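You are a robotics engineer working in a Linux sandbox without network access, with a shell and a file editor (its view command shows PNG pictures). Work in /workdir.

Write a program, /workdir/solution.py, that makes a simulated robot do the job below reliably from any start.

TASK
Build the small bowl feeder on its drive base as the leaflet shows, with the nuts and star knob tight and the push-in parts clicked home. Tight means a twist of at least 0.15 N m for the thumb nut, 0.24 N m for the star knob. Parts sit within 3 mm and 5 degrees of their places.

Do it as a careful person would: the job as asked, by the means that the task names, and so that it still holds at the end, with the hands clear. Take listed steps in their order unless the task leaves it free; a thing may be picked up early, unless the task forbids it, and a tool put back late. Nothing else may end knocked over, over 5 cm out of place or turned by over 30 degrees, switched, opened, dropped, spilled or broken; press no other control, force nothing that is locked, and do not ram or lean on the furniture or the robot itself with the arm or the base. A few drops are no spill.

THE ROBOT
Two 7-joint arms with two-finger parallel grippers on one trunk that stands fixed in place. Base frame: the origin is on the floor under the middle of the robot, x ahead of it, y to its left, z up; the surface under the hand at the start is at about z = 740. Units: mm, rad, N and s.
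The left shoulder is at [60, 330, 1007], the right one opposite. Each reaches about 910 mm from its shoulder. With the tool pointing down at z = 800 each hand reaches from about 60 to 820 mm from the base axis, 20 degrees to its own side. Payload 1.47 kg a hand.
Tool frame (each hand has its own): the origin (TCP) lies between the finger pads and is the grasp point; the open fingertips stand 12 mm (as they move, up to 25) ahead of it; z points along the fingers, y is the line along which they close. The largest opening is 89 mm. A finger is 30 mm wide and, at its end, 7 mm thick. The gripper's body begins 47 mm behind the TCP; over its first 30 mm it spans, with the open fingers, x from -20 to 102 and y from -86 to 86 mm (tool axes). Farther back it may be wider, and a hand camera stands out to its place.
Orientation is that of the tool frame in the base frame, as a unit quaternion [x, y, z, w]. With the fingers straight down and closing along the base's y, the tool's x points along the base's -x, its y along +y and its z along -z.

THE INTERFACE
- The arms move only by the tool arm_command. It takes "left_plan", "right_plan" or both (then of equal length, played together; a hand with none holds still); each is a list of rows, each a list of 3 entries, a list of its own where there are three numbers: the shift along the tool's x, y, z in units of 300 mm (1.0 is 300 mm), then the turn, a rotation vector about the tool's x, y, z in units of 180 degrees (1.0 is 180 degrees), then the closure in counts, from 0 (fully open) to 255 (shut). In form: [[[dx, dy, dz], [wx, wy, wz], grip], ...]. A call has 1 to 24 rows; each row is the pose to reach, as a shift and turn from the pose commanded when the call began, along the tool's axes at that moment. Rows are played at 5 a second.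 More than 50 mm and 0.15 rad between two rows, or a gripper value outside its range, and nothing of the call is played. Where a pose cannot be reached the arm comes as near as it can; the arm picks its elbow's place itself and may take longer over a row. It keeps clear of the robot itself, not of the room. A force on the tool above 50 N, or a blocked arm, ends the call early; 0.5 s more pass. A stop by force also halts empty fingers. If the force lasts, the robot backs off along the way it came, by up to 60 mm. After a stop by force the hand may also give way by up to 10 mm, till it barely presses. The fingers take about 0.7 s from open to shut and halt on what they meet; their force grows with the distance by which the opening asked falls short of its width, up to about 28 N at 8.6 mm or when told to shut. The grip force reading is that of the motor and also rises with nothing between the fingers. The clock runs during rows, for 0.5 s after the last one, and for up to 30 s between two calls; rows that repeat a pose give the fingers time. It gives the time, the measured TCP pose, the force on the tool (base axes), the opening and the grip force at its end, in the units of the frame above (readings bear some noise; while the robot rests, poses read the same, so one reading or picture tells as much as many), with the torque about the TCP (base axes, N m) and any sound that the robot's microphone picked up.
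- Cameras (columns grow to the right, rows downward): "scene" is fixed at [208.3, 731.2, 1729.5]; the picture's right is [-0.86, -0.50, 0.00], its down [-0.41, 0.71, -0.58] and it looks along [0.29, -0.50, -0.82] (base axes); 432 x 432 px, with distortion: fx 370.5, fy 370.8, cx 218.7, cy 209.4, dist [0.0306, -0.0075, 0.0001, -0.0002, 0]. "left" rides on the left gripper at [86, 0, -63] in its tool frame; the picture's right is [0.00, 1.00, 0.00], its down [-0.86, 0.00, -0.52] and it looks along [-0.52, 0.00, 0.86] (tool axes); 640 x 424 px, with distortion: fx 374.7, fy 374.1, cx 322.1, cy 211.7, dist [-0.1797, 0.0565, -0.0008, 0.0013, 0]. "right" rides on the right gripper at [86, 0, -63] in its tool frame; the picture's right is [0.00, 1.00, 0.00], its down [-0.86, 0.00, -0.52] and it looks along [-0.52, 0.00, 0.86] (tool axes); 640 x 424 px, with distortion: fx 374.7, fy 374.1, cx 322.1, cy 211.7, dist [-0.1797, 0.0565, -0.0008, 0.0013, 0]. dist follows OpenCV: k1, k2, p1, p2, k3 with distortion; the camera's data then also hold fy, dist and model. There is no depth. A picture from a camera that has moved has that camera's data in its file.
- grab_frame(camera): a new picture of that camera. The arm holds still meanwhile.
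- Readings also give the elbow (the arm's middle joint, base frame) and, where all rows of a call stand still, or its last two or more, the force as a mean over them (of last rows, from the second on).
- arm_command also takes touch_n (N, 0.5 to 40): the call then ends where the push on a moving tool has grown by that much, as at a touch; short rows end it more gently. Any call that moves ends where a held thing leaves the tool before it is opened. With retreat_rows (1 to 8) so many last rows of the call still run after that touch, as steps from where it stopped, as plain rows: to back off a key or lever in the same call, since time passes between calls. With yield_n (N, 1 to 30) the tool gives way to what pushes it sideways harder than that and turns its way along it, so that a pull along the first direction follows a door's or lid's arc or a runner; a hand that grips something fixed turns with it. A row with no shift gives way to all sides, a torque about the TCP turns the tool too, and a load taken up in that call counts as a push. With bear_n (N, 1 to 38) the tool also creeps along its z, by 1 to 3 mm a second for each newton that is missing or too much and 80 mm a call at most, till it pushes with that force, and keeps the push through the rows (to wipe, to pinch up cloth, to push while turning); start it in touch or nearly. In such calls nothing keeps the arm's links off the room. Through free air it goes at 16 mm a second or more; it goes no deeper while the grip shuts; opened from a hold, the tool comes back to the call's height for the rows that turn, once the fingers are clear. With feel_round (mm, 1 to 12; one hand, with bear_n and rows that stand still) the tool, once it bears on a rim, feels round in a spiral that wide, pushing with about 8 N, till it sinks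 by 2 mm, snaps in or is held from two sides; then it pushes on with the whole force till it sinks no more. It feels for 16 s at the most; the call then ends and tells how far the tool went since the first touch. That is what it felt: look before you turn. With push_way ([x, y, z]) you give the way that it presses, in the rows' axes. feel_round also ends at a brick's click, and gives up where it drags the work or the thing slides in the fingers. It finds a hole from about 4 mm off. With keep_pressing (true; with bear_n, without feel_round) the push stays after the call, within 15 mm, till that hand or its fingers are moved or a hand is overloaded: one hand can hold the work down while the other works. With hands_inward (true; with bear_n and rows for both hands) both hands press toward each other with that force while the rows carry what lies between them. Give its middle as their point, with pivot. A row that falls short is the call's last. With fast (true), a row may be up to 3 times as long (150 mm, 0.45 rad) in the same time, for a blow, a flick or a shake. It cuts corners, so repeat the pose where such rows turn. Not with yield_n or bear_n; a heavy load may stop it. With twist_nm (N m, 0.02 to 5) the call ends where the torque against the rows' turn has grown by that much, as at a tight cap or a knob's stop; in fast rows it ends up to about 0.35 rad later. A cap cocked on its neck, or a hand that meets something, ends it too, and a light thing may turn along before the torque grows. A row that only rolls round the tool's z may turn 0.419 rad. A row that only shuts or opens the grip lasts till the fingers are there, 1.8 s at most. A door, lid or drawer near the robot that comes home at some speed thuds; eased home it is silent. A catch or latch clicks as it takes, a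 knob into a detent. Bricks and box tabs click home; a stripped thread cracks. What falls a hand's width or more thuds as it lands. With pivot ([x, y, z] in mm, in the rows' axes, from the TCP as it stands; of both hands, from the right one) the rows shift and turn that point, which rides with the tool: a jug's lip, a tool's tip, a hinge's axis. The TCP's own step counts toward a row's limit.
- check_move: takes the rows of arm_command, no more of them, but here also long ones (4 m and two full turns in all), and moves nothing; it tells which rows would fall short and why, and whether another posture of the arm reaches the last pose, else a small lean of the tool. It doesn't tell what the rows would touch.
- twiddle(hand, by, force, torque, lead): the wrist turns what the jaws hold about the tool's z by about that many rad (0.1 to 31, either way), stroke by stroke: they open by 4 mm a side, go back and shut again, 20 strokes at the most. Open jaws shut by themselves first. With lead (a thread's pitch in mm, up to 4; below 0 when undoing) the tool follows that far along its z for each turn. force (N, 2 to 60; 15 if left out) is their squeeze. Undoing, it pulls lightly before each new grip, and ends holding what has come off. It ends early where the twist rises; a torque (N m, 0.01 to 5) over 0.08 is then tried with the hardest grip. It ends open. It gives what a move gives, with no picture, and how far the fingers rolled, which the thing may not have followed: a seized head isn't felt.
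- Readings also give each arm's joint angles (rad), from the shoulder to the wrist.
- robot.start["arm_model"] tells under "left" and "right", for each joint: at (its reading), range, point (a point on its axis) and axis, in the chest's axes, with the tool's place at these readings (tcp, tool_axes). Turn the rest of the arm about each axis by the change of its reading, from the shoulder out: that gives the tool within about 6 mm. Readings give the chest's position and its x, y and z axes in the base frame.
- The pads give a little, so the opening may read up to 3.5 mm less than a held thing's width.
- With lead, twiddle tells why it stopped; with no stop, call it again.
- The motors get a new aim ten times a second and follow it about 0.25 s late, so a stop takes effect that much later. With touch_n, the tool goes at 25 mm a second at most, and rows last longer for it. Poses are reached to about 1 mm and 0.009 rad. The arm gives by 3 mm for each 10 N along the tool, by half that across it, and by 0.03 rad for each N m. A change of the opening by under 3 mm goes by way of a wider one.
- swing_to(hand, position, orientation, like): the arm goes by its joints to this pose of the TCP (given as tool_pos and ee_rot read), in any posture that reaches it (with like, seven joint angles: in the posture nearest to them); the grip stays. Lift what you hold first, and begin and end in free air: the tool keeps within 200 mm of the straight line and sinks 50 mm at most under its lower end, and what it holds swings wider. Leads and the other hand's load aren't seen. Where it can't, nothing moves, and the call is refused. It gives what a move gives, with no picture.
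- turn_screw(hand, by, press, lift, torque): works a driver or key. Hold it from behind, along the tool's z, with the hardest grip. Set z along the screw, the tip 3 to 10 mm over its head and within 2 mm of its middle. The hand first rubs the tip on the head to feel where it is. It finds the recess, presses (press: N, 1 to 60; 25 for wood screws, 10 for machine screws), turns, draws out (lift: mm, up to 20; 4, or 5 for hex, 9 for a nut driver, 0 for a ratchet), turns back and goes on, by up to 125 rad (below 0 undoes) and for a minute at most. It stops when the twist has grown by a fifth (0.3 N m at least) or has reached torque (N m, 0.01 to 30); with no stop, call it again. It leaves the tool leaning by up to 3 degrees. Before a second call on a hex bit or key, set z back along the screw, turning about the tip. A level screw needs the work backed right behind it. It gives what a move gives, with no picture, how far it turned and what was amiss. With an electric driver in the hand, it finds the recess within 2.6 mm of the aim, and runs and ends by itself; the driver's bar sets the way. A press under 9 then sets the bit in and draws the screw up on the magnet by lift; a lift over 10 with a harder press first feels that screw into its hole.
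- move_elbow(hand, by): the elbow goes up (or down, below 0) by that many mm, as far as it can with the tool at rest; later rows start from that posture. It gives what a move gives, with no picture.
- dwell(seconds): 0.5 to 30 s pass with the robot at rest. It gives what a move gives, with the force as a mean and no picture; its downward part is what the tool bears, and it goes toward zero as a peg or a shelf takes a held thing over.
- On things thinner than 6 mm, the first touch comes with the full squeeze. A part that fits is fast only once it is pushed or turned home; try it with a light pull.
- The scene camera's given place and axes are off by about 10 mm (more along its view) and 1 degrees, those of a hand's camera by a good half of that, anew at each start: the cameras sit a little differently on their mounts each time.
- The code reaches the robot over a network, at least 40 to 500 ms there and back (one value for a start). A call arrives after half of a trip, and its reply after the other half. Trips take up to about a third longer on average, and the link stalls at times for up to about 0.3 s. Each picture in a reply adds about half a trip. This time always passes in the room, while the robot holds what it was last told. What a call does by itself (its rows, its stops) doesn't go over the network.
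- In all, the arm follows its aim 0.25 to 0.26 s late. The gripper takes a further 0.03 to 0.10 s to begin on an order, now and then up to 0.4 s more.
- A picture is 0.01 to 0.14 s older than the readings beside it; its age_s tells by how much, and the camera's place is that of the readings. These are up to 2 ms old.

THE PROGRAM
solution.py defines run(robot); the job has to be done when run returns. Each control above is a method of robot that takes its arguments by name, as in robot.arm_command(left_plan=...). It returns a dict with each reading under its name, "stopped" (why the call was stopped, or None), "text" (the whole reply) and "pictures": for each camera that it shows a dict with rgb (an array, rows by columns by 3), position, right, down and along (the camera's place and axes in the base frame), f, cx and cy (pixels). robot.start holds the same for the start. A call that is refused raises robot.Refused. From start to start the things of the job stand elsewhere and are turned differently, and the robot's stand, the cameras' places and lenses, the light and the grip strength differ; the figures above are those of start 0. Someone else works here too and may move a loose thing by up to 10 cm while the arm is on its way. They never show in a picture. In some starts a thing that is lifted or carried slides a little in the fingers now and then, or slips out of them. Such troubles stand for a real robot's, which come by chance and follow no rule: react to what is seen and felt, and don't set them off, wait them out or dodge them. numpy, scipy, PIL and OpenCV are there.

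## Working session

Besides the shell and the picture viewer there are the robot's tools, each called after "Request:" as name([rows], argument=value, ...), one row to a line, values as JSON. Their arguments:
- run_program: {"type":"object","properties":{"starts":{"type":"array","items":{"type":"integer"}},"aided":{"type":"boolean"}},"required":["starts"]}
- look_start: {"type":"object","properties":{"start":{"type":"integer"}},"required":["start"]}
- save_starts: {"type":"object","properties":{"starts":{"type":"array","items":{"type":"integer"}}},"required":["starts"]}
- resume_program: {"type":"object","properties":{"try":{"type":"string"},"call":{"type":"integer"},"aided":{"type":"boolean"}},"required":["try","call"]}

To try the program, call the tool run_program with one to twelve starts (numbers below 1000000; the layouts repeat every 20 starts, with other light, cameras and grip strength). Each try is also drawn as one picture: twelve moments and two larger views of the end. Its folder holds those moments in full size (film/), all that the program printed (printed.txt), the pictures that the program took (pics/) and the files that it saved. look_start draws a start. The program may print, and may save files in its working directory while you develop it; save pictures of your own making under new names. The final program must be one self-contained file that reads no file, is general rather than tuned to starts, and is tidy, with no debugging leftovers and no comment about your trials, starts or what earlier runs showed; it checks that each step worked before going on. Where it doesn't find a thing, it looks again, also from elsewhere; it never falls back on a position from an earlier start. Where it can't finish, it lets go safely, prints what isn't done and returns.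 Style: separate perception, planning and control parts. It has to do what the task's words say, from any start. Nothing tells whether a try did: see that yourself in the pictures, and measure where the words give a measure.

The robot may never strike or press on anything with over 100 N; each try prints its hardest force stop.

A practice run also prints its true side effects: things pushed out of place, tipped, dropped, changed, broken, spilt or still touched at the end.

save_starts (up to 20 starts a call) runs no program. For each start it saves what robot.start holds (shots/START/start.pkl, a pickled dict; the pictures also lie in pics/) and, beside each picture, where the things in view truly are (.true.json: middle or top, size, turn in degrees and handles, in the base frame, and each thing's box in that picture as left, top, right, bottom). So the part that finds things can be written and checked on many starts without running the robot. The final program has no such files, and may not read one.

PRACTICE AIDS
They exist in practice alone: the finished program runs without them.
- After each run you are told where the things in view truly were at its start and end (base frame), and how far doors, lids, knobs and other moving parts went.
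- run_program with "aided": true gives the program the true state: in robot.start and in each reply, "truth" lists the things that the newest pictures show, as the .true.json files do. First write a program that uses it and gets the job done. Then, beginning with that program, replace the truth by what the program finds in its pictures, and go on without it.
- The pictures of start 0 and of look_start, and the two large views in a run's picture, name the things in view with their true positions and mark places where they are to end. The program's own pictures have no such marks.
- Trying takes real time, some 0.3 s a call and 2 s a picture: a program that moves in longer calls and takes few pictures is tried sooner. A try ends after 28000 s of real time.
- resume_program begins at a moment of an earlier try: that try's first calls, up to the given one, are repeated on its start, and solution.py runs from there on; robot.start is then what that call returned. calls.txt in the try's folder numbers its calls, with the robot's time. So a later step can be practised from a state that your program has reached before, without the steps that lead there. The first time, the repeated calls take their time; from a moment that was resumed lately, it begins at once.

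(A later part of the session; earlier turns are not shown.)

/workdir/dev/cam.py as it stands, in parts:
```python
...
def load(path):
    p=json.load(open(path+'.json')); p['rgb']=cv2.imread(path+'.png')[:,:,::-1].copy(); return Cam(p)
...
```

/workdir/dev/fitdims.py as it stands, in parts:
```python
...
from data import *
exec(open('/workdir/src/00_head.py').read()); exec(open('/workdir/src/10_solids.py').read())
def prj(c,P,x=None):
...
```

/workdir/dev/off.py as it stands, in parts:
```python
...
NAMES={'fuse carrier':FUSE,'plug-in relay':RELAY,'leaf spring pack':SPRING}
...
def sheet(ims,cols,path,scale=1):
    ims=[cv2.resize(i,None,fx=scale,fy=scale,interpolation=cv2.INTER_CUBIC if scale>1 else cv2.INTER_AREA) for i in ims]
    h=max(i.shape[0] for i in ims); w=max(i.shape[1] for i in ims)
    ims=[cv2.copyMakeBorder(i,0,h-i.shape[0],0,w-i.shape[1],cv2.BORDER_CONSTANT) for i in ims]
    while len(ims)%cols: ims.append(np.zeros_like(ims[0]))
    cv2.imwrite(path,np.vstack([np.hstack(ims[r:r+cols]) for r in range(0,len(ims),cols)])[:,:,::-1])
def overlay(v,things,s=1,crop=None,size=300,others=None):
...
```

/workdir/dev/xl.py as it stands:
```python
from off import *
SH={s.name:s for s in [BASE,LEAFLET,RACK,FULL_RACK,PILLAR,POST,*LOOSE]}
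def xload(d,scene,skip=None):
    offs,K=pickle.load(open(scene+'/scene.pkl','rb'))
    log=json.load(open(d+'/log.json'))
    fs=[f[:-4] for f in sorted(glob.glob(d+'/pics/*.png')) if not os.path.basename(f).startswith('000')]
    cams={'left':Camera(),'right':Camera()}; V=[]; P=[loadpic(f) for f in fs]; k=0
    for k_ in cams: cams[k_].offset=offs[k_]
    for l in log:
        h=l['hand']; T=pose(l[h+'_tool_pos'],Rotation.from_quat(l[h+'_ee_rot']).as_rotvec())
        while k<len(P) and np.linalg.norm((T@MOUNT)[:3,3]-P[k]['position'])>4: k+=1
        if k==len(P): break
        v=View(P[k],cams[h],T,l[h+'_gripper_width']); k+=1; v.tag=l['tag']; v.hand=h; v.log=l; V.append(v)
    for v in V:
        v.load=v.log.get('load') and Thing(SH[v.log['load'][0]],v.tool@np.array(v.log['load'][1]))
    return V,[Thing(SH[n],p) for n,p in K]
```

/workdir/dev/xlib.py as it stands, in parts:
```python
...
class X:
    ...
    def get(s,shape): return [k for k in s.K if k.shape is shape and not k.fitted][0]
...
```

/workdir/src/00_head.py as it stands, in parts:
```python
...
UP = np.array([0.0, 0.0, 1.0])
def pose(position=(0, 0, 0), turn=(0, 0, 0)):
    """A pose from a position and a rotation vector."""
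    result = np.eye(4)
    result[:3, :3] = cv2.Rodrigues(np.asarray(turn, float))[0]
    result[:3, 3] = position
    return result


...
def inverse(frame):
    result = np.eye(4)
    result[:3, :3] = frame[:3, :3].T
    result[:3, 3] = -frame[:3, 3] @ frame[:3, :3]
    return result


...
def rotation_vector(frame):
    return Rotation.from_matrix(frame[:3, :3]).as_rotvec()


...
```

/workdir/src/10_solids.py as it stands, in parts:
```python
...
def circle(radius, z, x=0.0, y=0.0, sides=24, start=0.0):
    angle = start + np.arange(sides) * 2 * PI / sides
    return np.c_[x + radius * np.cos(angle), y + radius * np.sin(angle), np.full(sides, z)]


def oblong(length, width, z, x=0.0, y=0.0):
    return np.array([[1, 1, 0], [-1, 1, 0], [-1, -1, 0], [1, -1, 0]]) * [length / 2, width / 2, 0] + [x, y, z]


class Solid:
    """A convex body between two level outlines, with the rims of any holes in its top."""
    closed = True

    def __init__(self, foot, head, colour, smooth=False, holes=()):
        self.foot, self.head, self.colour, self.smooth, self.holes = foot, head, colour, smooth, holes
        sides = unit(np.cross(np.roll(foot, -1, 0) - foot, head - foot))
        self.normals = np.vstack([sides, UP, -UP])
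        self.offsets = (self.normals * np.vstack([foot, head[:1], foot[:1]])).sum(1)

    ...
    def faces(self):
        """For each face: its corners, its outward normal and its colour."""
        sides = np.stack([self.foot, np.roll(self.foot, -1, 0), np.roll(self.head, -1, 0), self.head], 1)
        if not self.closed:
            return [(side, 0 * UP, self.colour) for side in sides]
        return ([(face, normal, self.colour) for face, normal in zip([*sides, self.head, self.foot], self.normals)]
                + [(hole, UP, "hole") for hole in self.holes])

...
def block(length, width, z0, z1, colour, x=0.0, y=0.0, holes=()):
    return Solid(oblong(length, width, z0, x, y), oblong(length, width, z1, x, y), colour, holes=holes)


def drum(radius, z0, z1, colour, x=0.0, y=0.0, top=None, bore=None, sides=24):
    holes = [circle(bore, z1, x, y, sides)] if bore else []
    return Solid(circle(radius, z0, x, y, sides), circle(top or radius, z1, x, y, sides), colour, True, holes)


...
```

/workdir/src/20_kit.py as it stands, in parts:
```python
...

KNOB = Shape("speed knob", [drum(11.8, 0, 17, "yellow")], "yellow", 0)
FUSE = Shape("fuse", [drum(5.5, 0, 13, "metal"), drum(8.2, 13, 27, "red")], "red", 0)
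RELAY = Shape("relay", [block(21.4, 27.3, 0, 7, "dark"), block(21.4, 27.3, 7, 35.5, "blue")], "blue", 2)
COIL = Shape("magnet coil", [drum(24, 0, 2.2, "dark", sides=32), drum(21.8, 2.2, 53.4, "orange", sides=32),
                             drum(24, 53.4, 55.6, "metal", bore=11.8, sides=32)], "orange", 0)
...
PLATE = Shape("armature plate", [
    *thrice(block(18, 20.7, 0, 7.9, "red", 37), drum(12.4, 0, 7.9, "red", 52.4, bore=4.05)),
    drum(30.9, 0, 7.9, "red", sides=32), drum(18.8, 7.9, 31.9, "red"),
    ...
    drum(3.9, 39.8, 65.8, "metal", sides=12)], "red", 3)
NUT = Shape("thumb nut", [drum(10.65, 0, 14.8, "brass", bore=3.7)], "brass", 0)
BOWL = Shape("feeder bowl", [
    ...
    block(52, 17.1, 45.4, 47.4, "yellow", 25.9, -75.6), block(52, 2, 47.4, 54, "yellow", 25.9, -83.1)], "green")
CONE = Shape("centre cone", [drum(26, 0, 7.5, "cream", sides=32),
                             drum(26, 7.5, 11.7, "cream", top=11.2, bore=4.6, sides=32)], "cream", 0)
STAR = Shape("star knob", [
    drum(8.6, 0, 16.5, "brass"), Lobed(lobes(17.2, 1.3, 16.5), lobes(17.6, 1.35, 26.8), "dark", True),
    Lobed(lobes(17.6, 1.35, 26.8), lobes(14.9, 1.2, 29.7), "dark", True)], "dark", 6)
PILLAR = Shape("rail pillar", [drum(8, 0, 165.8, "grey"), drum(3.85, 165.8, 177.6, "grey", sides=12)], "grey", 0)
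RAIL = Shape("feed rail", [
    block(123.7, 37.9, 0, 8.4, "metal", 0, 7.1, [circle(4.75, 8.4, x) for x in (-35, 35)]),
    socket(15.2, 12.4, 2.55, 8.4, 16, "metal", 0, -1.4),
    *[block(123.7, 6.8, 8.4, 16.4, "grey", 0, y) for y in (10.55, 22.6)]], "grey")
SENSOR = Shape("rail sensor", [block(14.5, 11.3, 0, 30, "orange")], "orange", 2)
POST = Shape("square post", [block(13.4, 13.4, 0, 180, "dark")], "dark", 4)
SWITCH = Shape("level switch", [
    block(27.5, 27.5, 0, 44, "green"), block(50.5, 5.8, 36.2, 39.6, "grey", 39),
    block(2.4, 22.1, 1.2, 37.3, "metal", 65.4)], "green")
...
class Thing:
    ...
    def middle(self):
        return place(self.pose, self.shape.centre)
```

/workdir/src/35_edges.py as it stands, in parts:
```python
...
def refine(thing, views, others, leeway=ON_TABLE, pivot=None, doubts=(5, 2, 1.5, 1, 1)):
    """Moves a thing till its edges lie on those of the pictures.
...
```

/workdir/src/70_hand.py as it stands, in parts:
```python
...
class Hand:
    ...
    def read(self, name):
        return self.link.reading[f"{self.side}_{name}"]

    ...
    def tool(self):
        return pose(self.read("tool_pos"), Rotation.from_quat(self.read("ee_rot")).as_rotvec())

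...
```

```bash
cd /workdir && cat > dev/t.py <<'E'
from xl import *
from multiprocessing import Pool
def f(n):
    d='runs/015_start%d'%n; V,K=xload(d,glob.glob('runs/00[67]_start%d'%n)[0]); out=['start %d'%n]; ref=None; ims=[]
    for v in V:
        w=v.log[v.hand+'_gripper_width']
        if v.tag in('grip','held') and v.load:
            if v.tag=='grip': ref=None; t0=v.log['t']
            if w<1:
                if v.tag=='held':
                    t=[t for t in v.log['truth'] if NAMES.get(t['name']) is v.load.shape and t['tilt']>3]
                    out.append('  LOST %s after %.0f s %s'%(v.load.shape.name,v.log['t']-t0,[(x['centre'],x['tilt']) for x in t]))
                continue
            P=v.tool@pose((0,0,15))
            r=refine(v.load,[v],[],np.array([3,.5,5,.02,.15,.02]),P,(16,8,4,2,1.5,1,1)); L=inverse(P)@r.pose
            if ref is None: ref=L; w0=w; continue
            D=L@inverse(ref); a=np.degrees(rotation_vector(D))
            if abs(D[0,3]+D[2,3])>1.0 or r.score<.25 or abs(a[1])>3:
                out.append('  %-14s t=%.0f %s %s %.2f w %.1f %.1f'%(v.load.shape.name,v.log['t']-t0,D[:3,3].round(1),a.round(1),r.score,w0,w)); ims.append(overlay(v,[v.load],crop=v.load,size=200))
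    return out,ims
if __name__=='__main__':
    R=Pool(2).map(f,[0,1,2,3,5,9,12],1)
    for o,_ in R: print('\n'.join(o))
    sheet([i for _,ims in R for i in ims],10,'v/a.png')
E
OMP_NUM_THREADS=1 OPENBLAS_NUM_THREADS=1 python -u dev/t.py
```

```text
start 0
  thumb nut      t=22 [-2.6 -0.3  2.3] [ 0.8 -3.  -0. ] 0.38 w 21.7 21.7
  speed knob     t=22 [-0.3  0.  -1.1] [ 0.3  5.5 -0.1] 0.54 w 24.1 24.1
  fuse           t=8 [-1.5  0.2  0.3] [1.  5.4 0. ] 0.53 w 16.9 16.9
  square post    t=23 [-3.6  0.1  3.9] [ 0.   3.5 -0.1] 0.65 w 13.9 13.9
  rail pillar    t=8 [-1.5 -0.1  2.2] [0.1 3.1 0. ] 0.55 w 15.9 15.9
start 1
  LOST armature plate after 22 s []
  LOST magnet coil after 22 s [([716.0, 227.0, 763.0], 90)]
  LOST spring pack after 7 s []
  spring pack    t=8 [-0.2  0.   1.9] [-0.6 -0.3  0.3] 0.58 w 21.8 21.8
  spring pack    t=22 [-0.6  0.   2.1] [-0.6 -0.3  0.1] 0.49 w 21.8 21.8
  LOST centre cone after 9 s []
  star knob      t=8 [ 0.6 -0.1 -1. ] [-0.7  3.2 -0.6] 0.30 w 35.9 35.9
  thumb nut      t=27 [-4.2  0.3  4.5] [ -0.3 -10.1  -0. ] 0.44 w 21.4 20.9
  thumb nut      t=23 [-7.5 -0.   7. ] [ 0.2 -7.3  0.1] 0.47 w 21.5 21.1
  rail sensor    t=24 [ 2.5  0.1 -1.8] [ 0.1 -3.6  0.7] 0.37 w 12.2 12.2
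start 2
  magnet coil    t=8 [-0.2 -0.   6.5] [ 0.1 -0.4  0.2] 0.49 w 46.3 45.1
  magnet coil    t=22 [-0.2  0.   6.4] [ 0.2 -0.4  0.3] 0.44 w 46.3 45.1
  spring pack    t=7 [-4.8 -0.   2.9] [-0.2 -0.1  0.2] 0.45 w 22.0 22.0
  spring pack    t=21 [-4.6 -0.   2.4] [-0.3 -0.1  0.3] 0.49 w 22.0 22.0
  relay          t=8 [-2.5  0.3  0.9] [0.7 5.9 0.8] 0.55 w 28.1 28.1
  LOST centre cone after 23 s []
  star knob      t=8 [ 0.7 -0.1 -0.5] [0.1 3.1 0.2] 0.31 w 35.9 35.9
  fuse           t=8 [-1.1  0.1  0.3] [-0.5  3.3 -0.1] 0.56 w 16.7 16.7
start 3
  LOST feeder bowl after 8 s []
  armature plate t=8 [-0.7 -0.6  0.6] [-0.8  0.1 -0.2] 0.14 w 37.4 7.5
  armature plate t=21 [ 0.8 -0.2  2.5] [-0.6  0.1  0.2] 0.09 w 37.4 7.3
  LOST relay after 6 s []
  feed rail      t=7 [0.3 0.1 2.4] [0.3 0.4 0.1] 0.52 w 38.2 38.2
  feed rail      t=21 [-0.  -0.   2.7] [ 0.   0.1 -0. ] 0.62 w 38.2 38.2
  star knob      t=7 [ 0.7 -0.2 -0.7] [-0.8  3.5 -0.4] 0.20 w 35.9 35.9
  star knob      t=20 [ 0.4 -0.1 -0.6] [ 0.2  3.8 -0.2] 0.27 w 35.9 35.9
  LOST thumb nut after 8 s []
  LOST thumb nut after 23 s []
  speed knob     t=20 [-1.5  0.  -0.1] [ 0.2  5.2 -0.1] 0.47 w 24.1 24.1
  fuse           t=20 [ 0.2 -0.   0.3] [-0.1 -3.4  0. ] 0.32 w 17.0 17.0
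  square post    t=8 [-3.1  0.1  4.6] [-0.1  2.9  0.2] 0.56 w 14.2 14.2
  square post    t=22 [-1.6 -0.   3.5] [-0.1  2.3  0. ] 0.62 w 14.2 14.2
  rail pillar    t=9 [ 4.2 -0.1 -1.5] [ 0.  -0.3 -0. ] 0.34 w 16.0 16.0
  rail pillar    t=7 [ 5.9 -0.1 -3.3] [-0.2 -2.8 -0. ] 0.34 w 15.9 15.9
start 5
  LOST magnet coil after 8 s []
  rail sensor    t=6 [1.1 0.2 0.9] [-0.1 -1.7 -0.1] 0.42 w 11.7 11.7
  rail sensor    t=18 [1.8 0.1 0.4] [-0.4 -3.5 -0. ] 0.38 w 11.7 11.7
  fuse           t=21 [ 0.3 -0.1  0.3] [-0.7 -4.1 -0. ] 0.42 w 16.9 16.9
  square post    t=8 [-2.6  0.   1.2] [0.  1.1 0.2] 0.67 w 13.8 13.8
  rail pillar    t=9 [ 1.9 -0.1 -2.1] [-0.  -3.4  0.1] 0.46 w 16.0 16.0
  rail pillar    t=24 [ 1.8  0.1 -2. ] [-0.  -3.3  0.1] 0.47 w 16.0 16.0
  rail pillar    t=20 [0.5 0.1 0.8] [-0.1 -1.3  0.3] 0.51 w 15.7 15.3
start 9
  relay          t=8 [-2.2  0.5  1.3] [-0.2  3.4 -0.2] 0.55 w 28.0 28.0
  relay          t=23 [-3.5 -0.3  1.9] [-0.   7.3  0.4] 0.48 w 28.0 28.0
  thumb nut      t=22 [-4.3  0.2  3.8] [ 0.3 -4.1 -0. ] 0.35 w 21.1 21.1
  LOST thumb nut after 11 s []
  speed knob     t=22 [-1.4 -0.2  0. ] [-0.7  4.5  0.2] 0.61 w 23.5 23.5
start 12
  LOST magnet coil after 8 s [([635.0, 156.0, 763.0], 90)]
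  spring pack    t=20 [0.3 0.  1.8] [-0.3 -0.2 -0.1] 0.50 w 22.2 22.2
  level switch   t=6 [ 2.4 -0.3 -1.2] [ 0.  -4.5 -0.1] 0.46 w 27.8 27.8
  LOST level switch after 18 s []
  star knob      t=7 [-0.4 -0.4  0.1] [ 0.2  2.8 -0.2] 0.25 w 36.0 36.0
  LOST thumb nut after 7 s []
  LOST thumb nut after 7 s []
  speed knob     t=22 [-0.8  0.  -1. ] [0.1 6.2 0. ] 0.50 w 23.2 23.2
  LOST square post after 9 s [([337.0, 46.0, 747.0], 90)]
```

View /workdir/v/a.png

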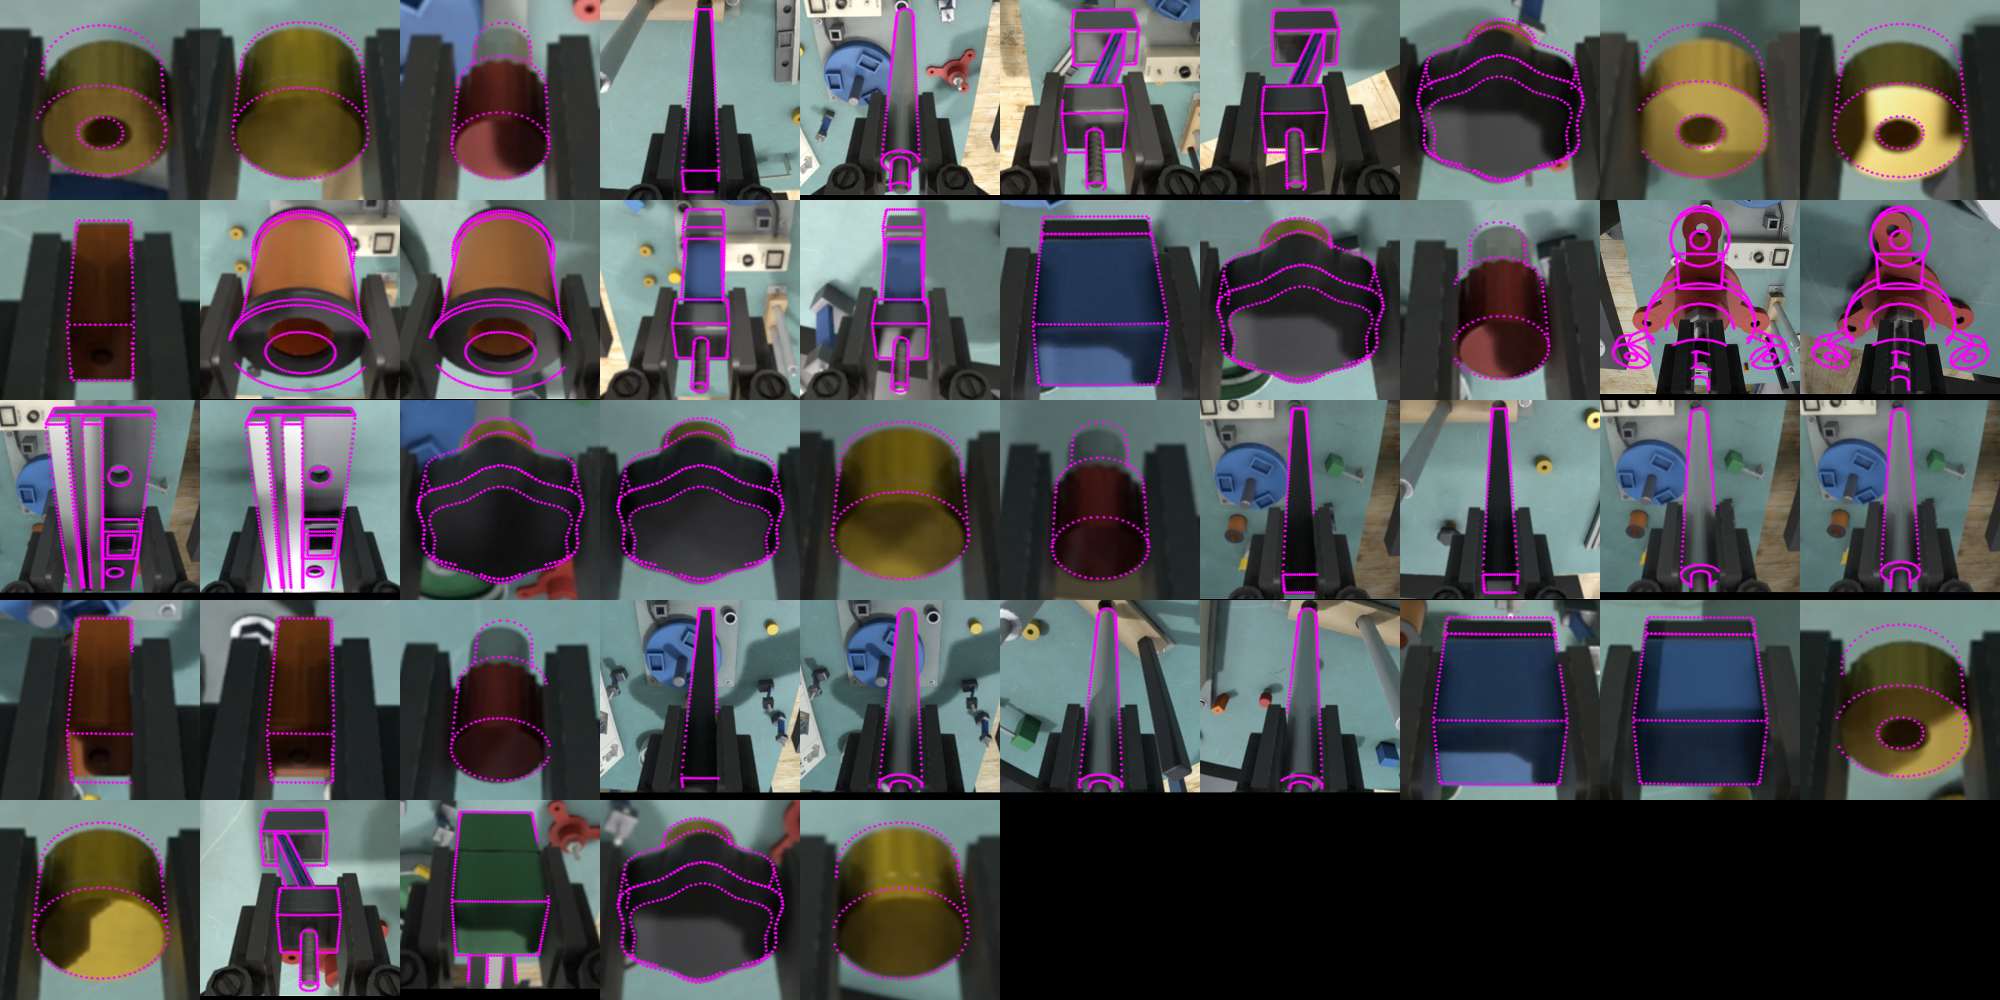

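```bash
cd /workdir && cat > dev/t.py <<'E'
from xl import *
def sides(n):
    d='runs/015_start%d'%n; V,K=xload(d,glob.glob('runs/00[67]_start%d'%n)[0]); out=[]
    for k,v in enumerate(V):
        if v.tag=='held': held=v
        if v.tag.startswith('side'): out.append((v,held))
    return out
if __name__=='__main__':
    ims={}
    for n in (0,9):
        for v,h in sides(n):
            t=h.load; ims.setdefault(t.shape.name,[])
            if len(ims[t.shape.name])<2:
                r=refine(t,[v],[h.fingers],np.array([2,2,2,0,0,0.]),None,(6,3,2,1))
                ims[t.shape.name].append(overlay(v,[r],crop=r,size=330,others=[]))
    print(list(ims)); sheet([i for a in ims.values() for i in a],6,'v/a.png')
E
python -u dev/t.py
```

```text
['armature plate', 'spring pack', 'level switch', 'relay', 'feed rail', 'centre cone', 'thumb nut', 'speed knob', 'rail sensor', 'fuse', 'square post', 'rail pillar', 'magnet coil']
```

View /workdir/v/a.png

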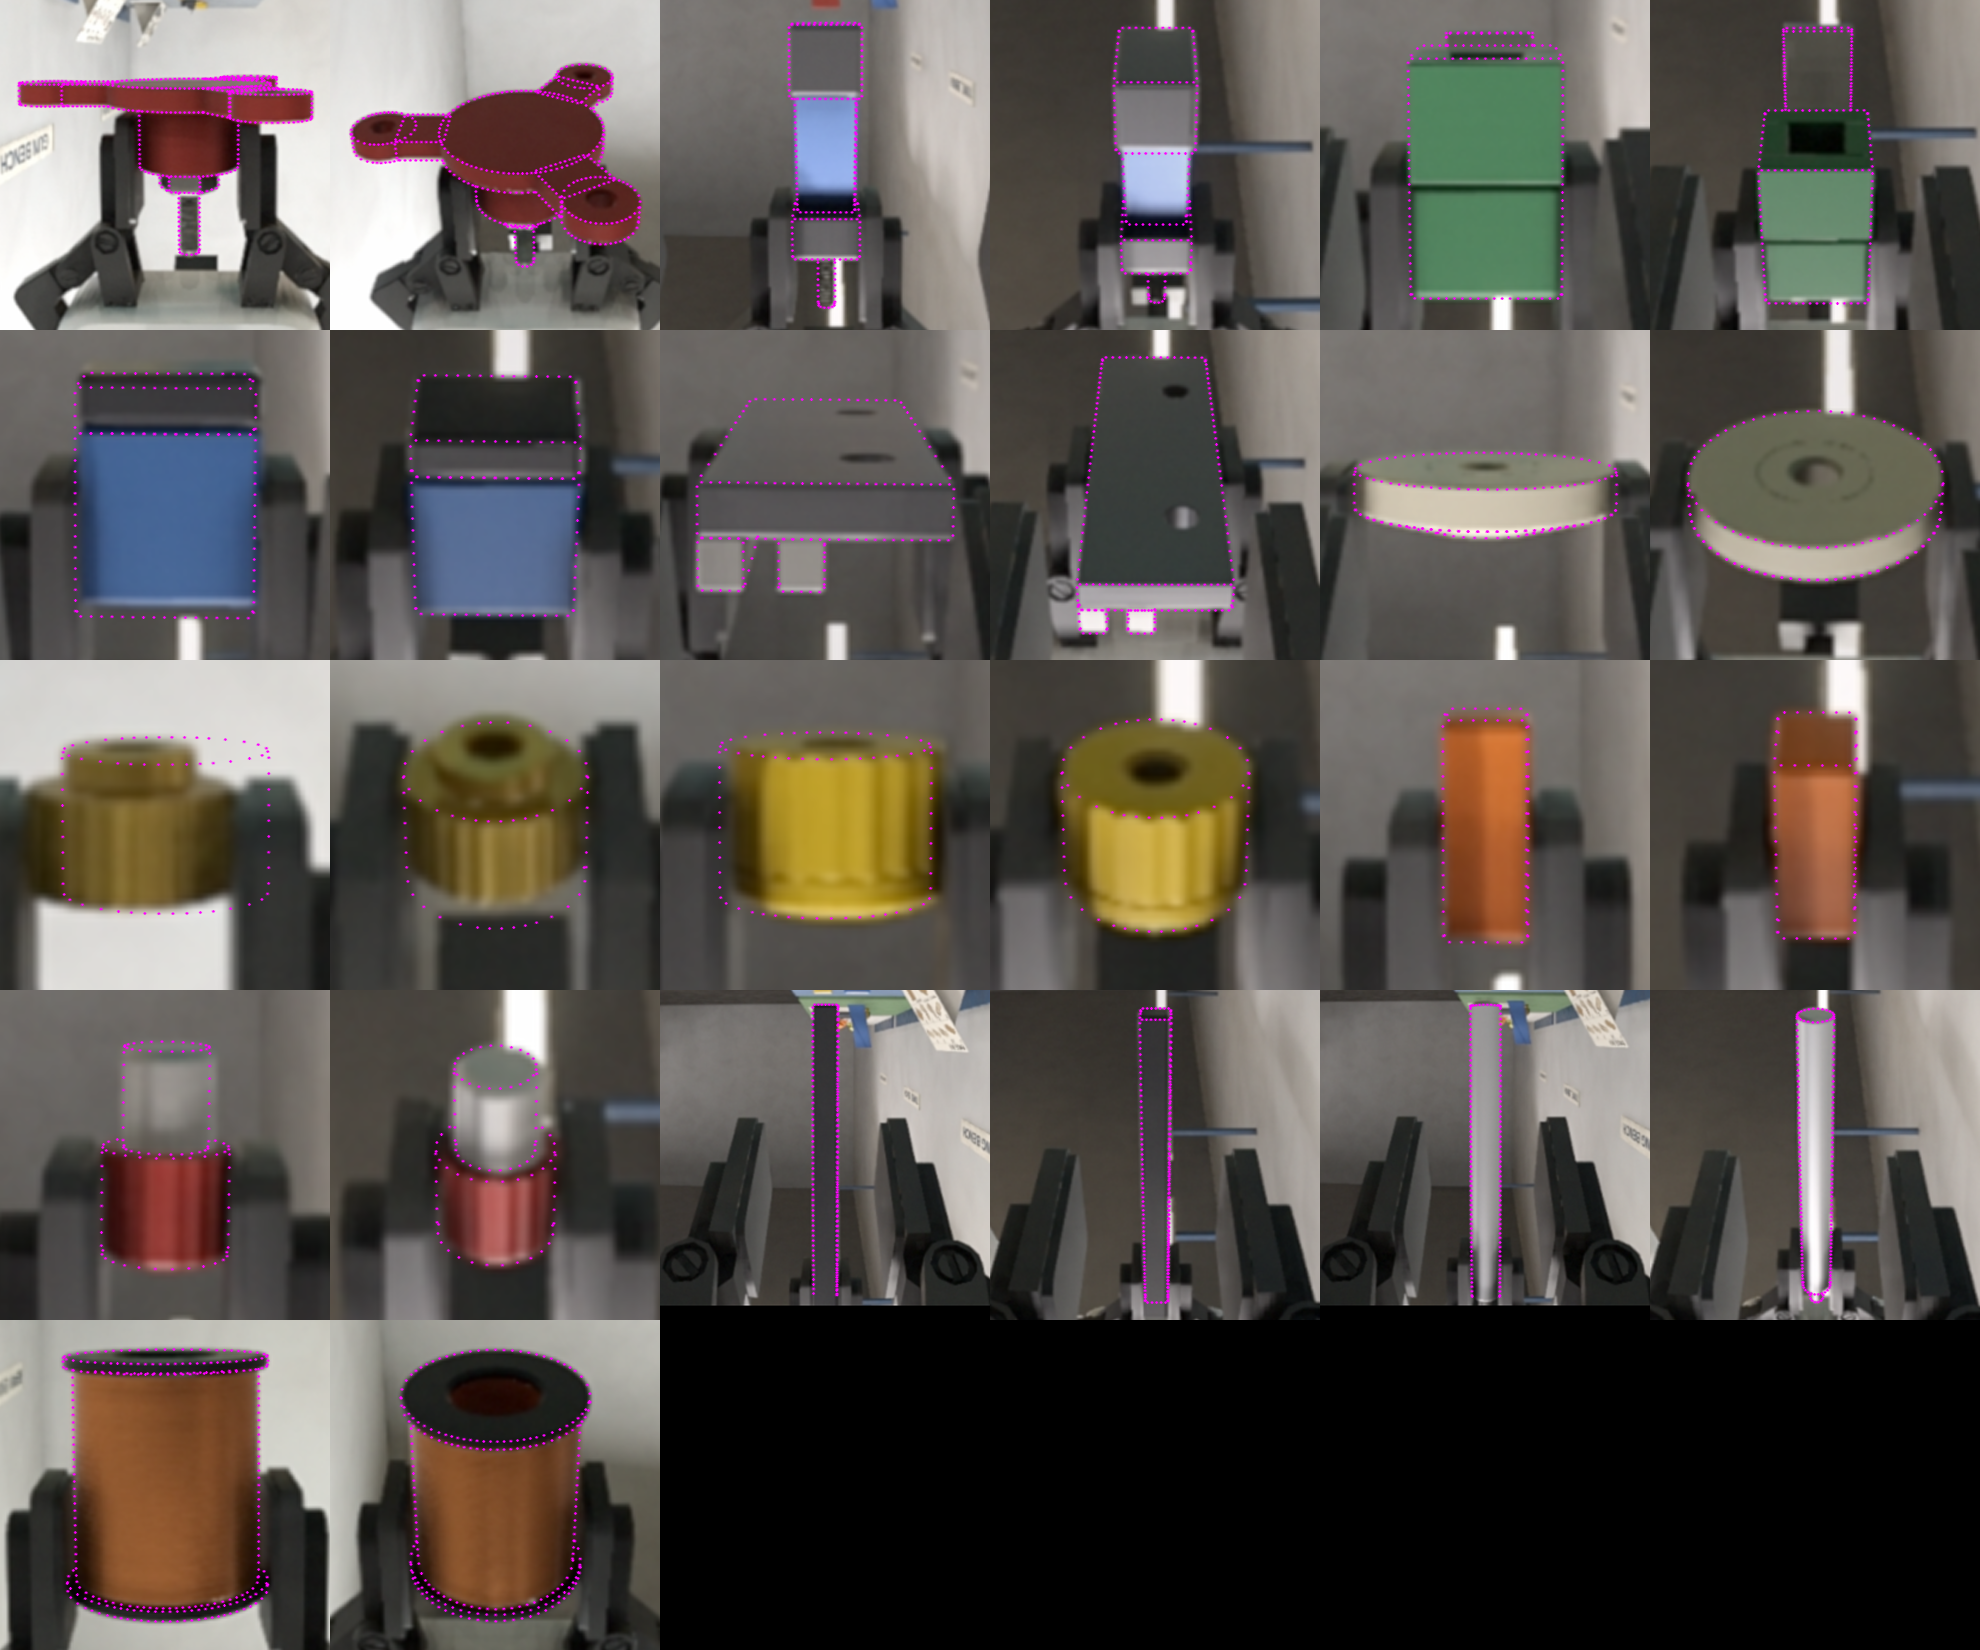

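```bash
cd /workdir && cat > dev/t2.py <<'E'
from xl import *
for n in (1,2,3,5,12):
    d='runs/015_start%d'%n; log=json.load(open(d+'/log.json')); offs,K=pickle.load(open(glob.glob('runs/00[67]_start%d'%n)[0]+'/scene.pkl','rb')); K=[Thing(SH[a],p) for a,p in K]
    seen={}
    for l in log:
        for t in l['truth'] or []:
            s=NAMES.get(t['name'])
            if s and t['foot_top_z'][0]<765 and (t['tilt']>3 or (s not in(PILLAR,POST) and min(np.hypot(*(k.middle[:2]-t['centre'][:2])) for k in K if k.shape is s)>14)):
                seen[(t['name'],tuple(np.round(np.array(t['centre'])/8)))]=(round(l['t']),t['name'],t['centre'],t['tilt'],t['foot_top_z'],[k.middle[:2].round() for k in K if k.shape is s])
    print('start',n,'base',K[0].pose[:2,3].round()); [print('  ',*s) for s in seen.values()]
    calls=[c.split() for c in open(d+'/calls.txt')]
E
python dev/t2.py; python - <<'E'
import sys; sys.path.insert(0,'/workdir/dev')
from xl import *
import glob
ims=[cv2.imread(sorted(glob.glob('/workdir/runs/015_start%d/film/*.png'%n))[-1])[:,:,::-1] for n in (1,3,12)]
print(ims[0].shape); sheet(ims,3,'/workdir/v/a.png',600/ims[0].shape[1])
E
```

```text
start 1 base [580.   5.]
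   815 magnet coil [716.0, 227.0, 763.0] 90 [733.0, 793.0] [array([529., 157.])]
   815 feeder bowl [614.0, 315.0, 767.0] 0 [740.0, 794.0] [array([610., 300.])]
start 2 base [480.  55.]
   924 armature plate [307.0, 391.0, 773.0] 0 [740.0, 807.0] [array([297., 405.])]
   914 centre cone [294.0, -397.0, 746.0] 0 [740.0, 752.0] [array([ 282., -411.])]
start 3 base [530. 155.]
   38 armature plate [342.0, 473.0, 773.0] 0 [740.0, 807.0] [array([364., 475.])]
   788 feeder bowl [503.0, 426.0, 767.0] 0 [740.0, 794.0] [array([537., 491.])]
   788 armature plate [339.0, 472.0, 773.0] 0 [740.0, 807.0] [array([364., 475.])]
   788 thumb nut [596.0, -385.0, 747.0] 0 [740.0, 755.0] [array([ 531., -331.]), array([374., -41.]), array([461., -83.])]
(400, 640, 3)Traceback (most recent call last):
  File "/workdir/dev/t2.py", line 8, in <module>
    if s and t['foot_top_z'][0]<765 and (t['tilt']>3 or (s not in(PILLAR,POST) and min(np.hypot(*(k.middle[:2]-t['centre'][:2])) for k in K if k.shape is s)>14)):
                                                                                   ~~~^^^^^^^^^^^^^^^^^^^^^^^^^^^^^^^^^^^^^^^^^^^^^^^^^^^^^^^^^^^^^^^^^^^^^^
ValueError: min() iterable argument is empty
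```

```bash
cd /workdir && python - <<'E'
import re
s=open('src/10_solids.py').read()
s=s.replace('with the rims of any holes in its top."""','with the rims of any holes in its ends."""')
s=s.replace('''+ [(hole, UP, "hole") for hole in self.holes])''','''+ [(hole, UP if hole[0, 2] > self.foot[0, 2] else -UP, "hole") for hole in self.holes])''')
s=s.replace('''def drum(radius, z0, z1, colour, x=0.0, y=0.0, top=None, bore=None, sides=24):
    holes = [circle(bore, z1, x, y, sides)] if bore else []
''','''def drum(radius, z0, z1, colour, x=0.0, y=0.0, top=None, bore=None, foot_bore=None, sides=24):
    holes = [circle(size, z, x, y, sides) for size, z in ((bore, z1), (foot_bore, z0)) if size]
''')
open('src/10_solids.py','w').write(s)
s=open('src/20_kit.py').read()
s=s.replace('[drum(11.8, 0, 17, "yellow")]','[drum(11.6, 0, 15.8, "yellow", foot_bore=3.7), drum(11.6, 15.8, 17, "yellow", top=10.4)]')
s=s.replace('[drum(10.65, 0, 14.8, "brass", bore=3.7)]','[drum(6.6, 0, 4.4, "brass", foot_bore=3.6), drum(10.7, 4.4, 14.9, "brass", bore=3.6)]')
s=s.replace('drum(24, 0, 2.2, "dark", sides=32)','drum(24, 0, 2.2, "metal", foot_bore=11.8, sides=32)')
s=s.replace('drum(12.4, 0, 7.9, "red", 52.4, bore=4.05)','drum(12.4, 0, 7.9, "red", 52.4, bore=4.05, foot_bore=4.05)')
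s=s.replace('drum(26, 0, 7.5, "cream", sides=32)','drum(26, 0, 7.5, "cream", foot_bore=4.6, sides=32)')
s=s.replace('drum(8.6, 0, 16.5, "brass")','drum(8.6, 0, 16.5, "brass", foot_bore=4.5)')
s=s.replace('[circle(4.75, 8.4, x) for x in (-35, 35)]','[circle(4.75, z, x) for x in (-35, 35) for z in (0, 8.4)]')
s=s.replace('[block(14.5, 11.3, 0, 30, "orange")]','[block(14.2, 11.3, 0, 30, "orange", holes=[circle(2.0, 30, sides=12)])]')
s=s.replace('block(27.5, 27.5, 0, 44, "green"),','block(27.5, 27.5, 0, 22.5, "green", holes=[oblong(14.75, 14.75, 0)]), block(27.5, 27.5, 22.5, 44, "green"),\n   ')
open('src/20_kit.py','w').write(s)
E
cat > dev/t2.py <<'E'
from t import *
ims=[]
for n,names in ((2,(STAR,NUT,KNOB,SENSOR,SWITCH,FUSE)),):
    done={}
    for v,h in sides(n):
        t=h.load
        if t.shape in names and done.setdefault(t.shape,0)<2:
            done[t.shape]+=1
            if done[t.shape]==1: ims.append(overlay(h,[t],crop=t,size=330))
            r=refine(t,[v],[h.fingers],np.array([2,.5,2,0,0,0.]),None,(4,2,1))
            ims.append(overlay(v,[r],crop=r,size=330,others=[]))
sheet(ims,6,'v/a.png')
E
python dev/t2.py
```

```text
(no output)
```

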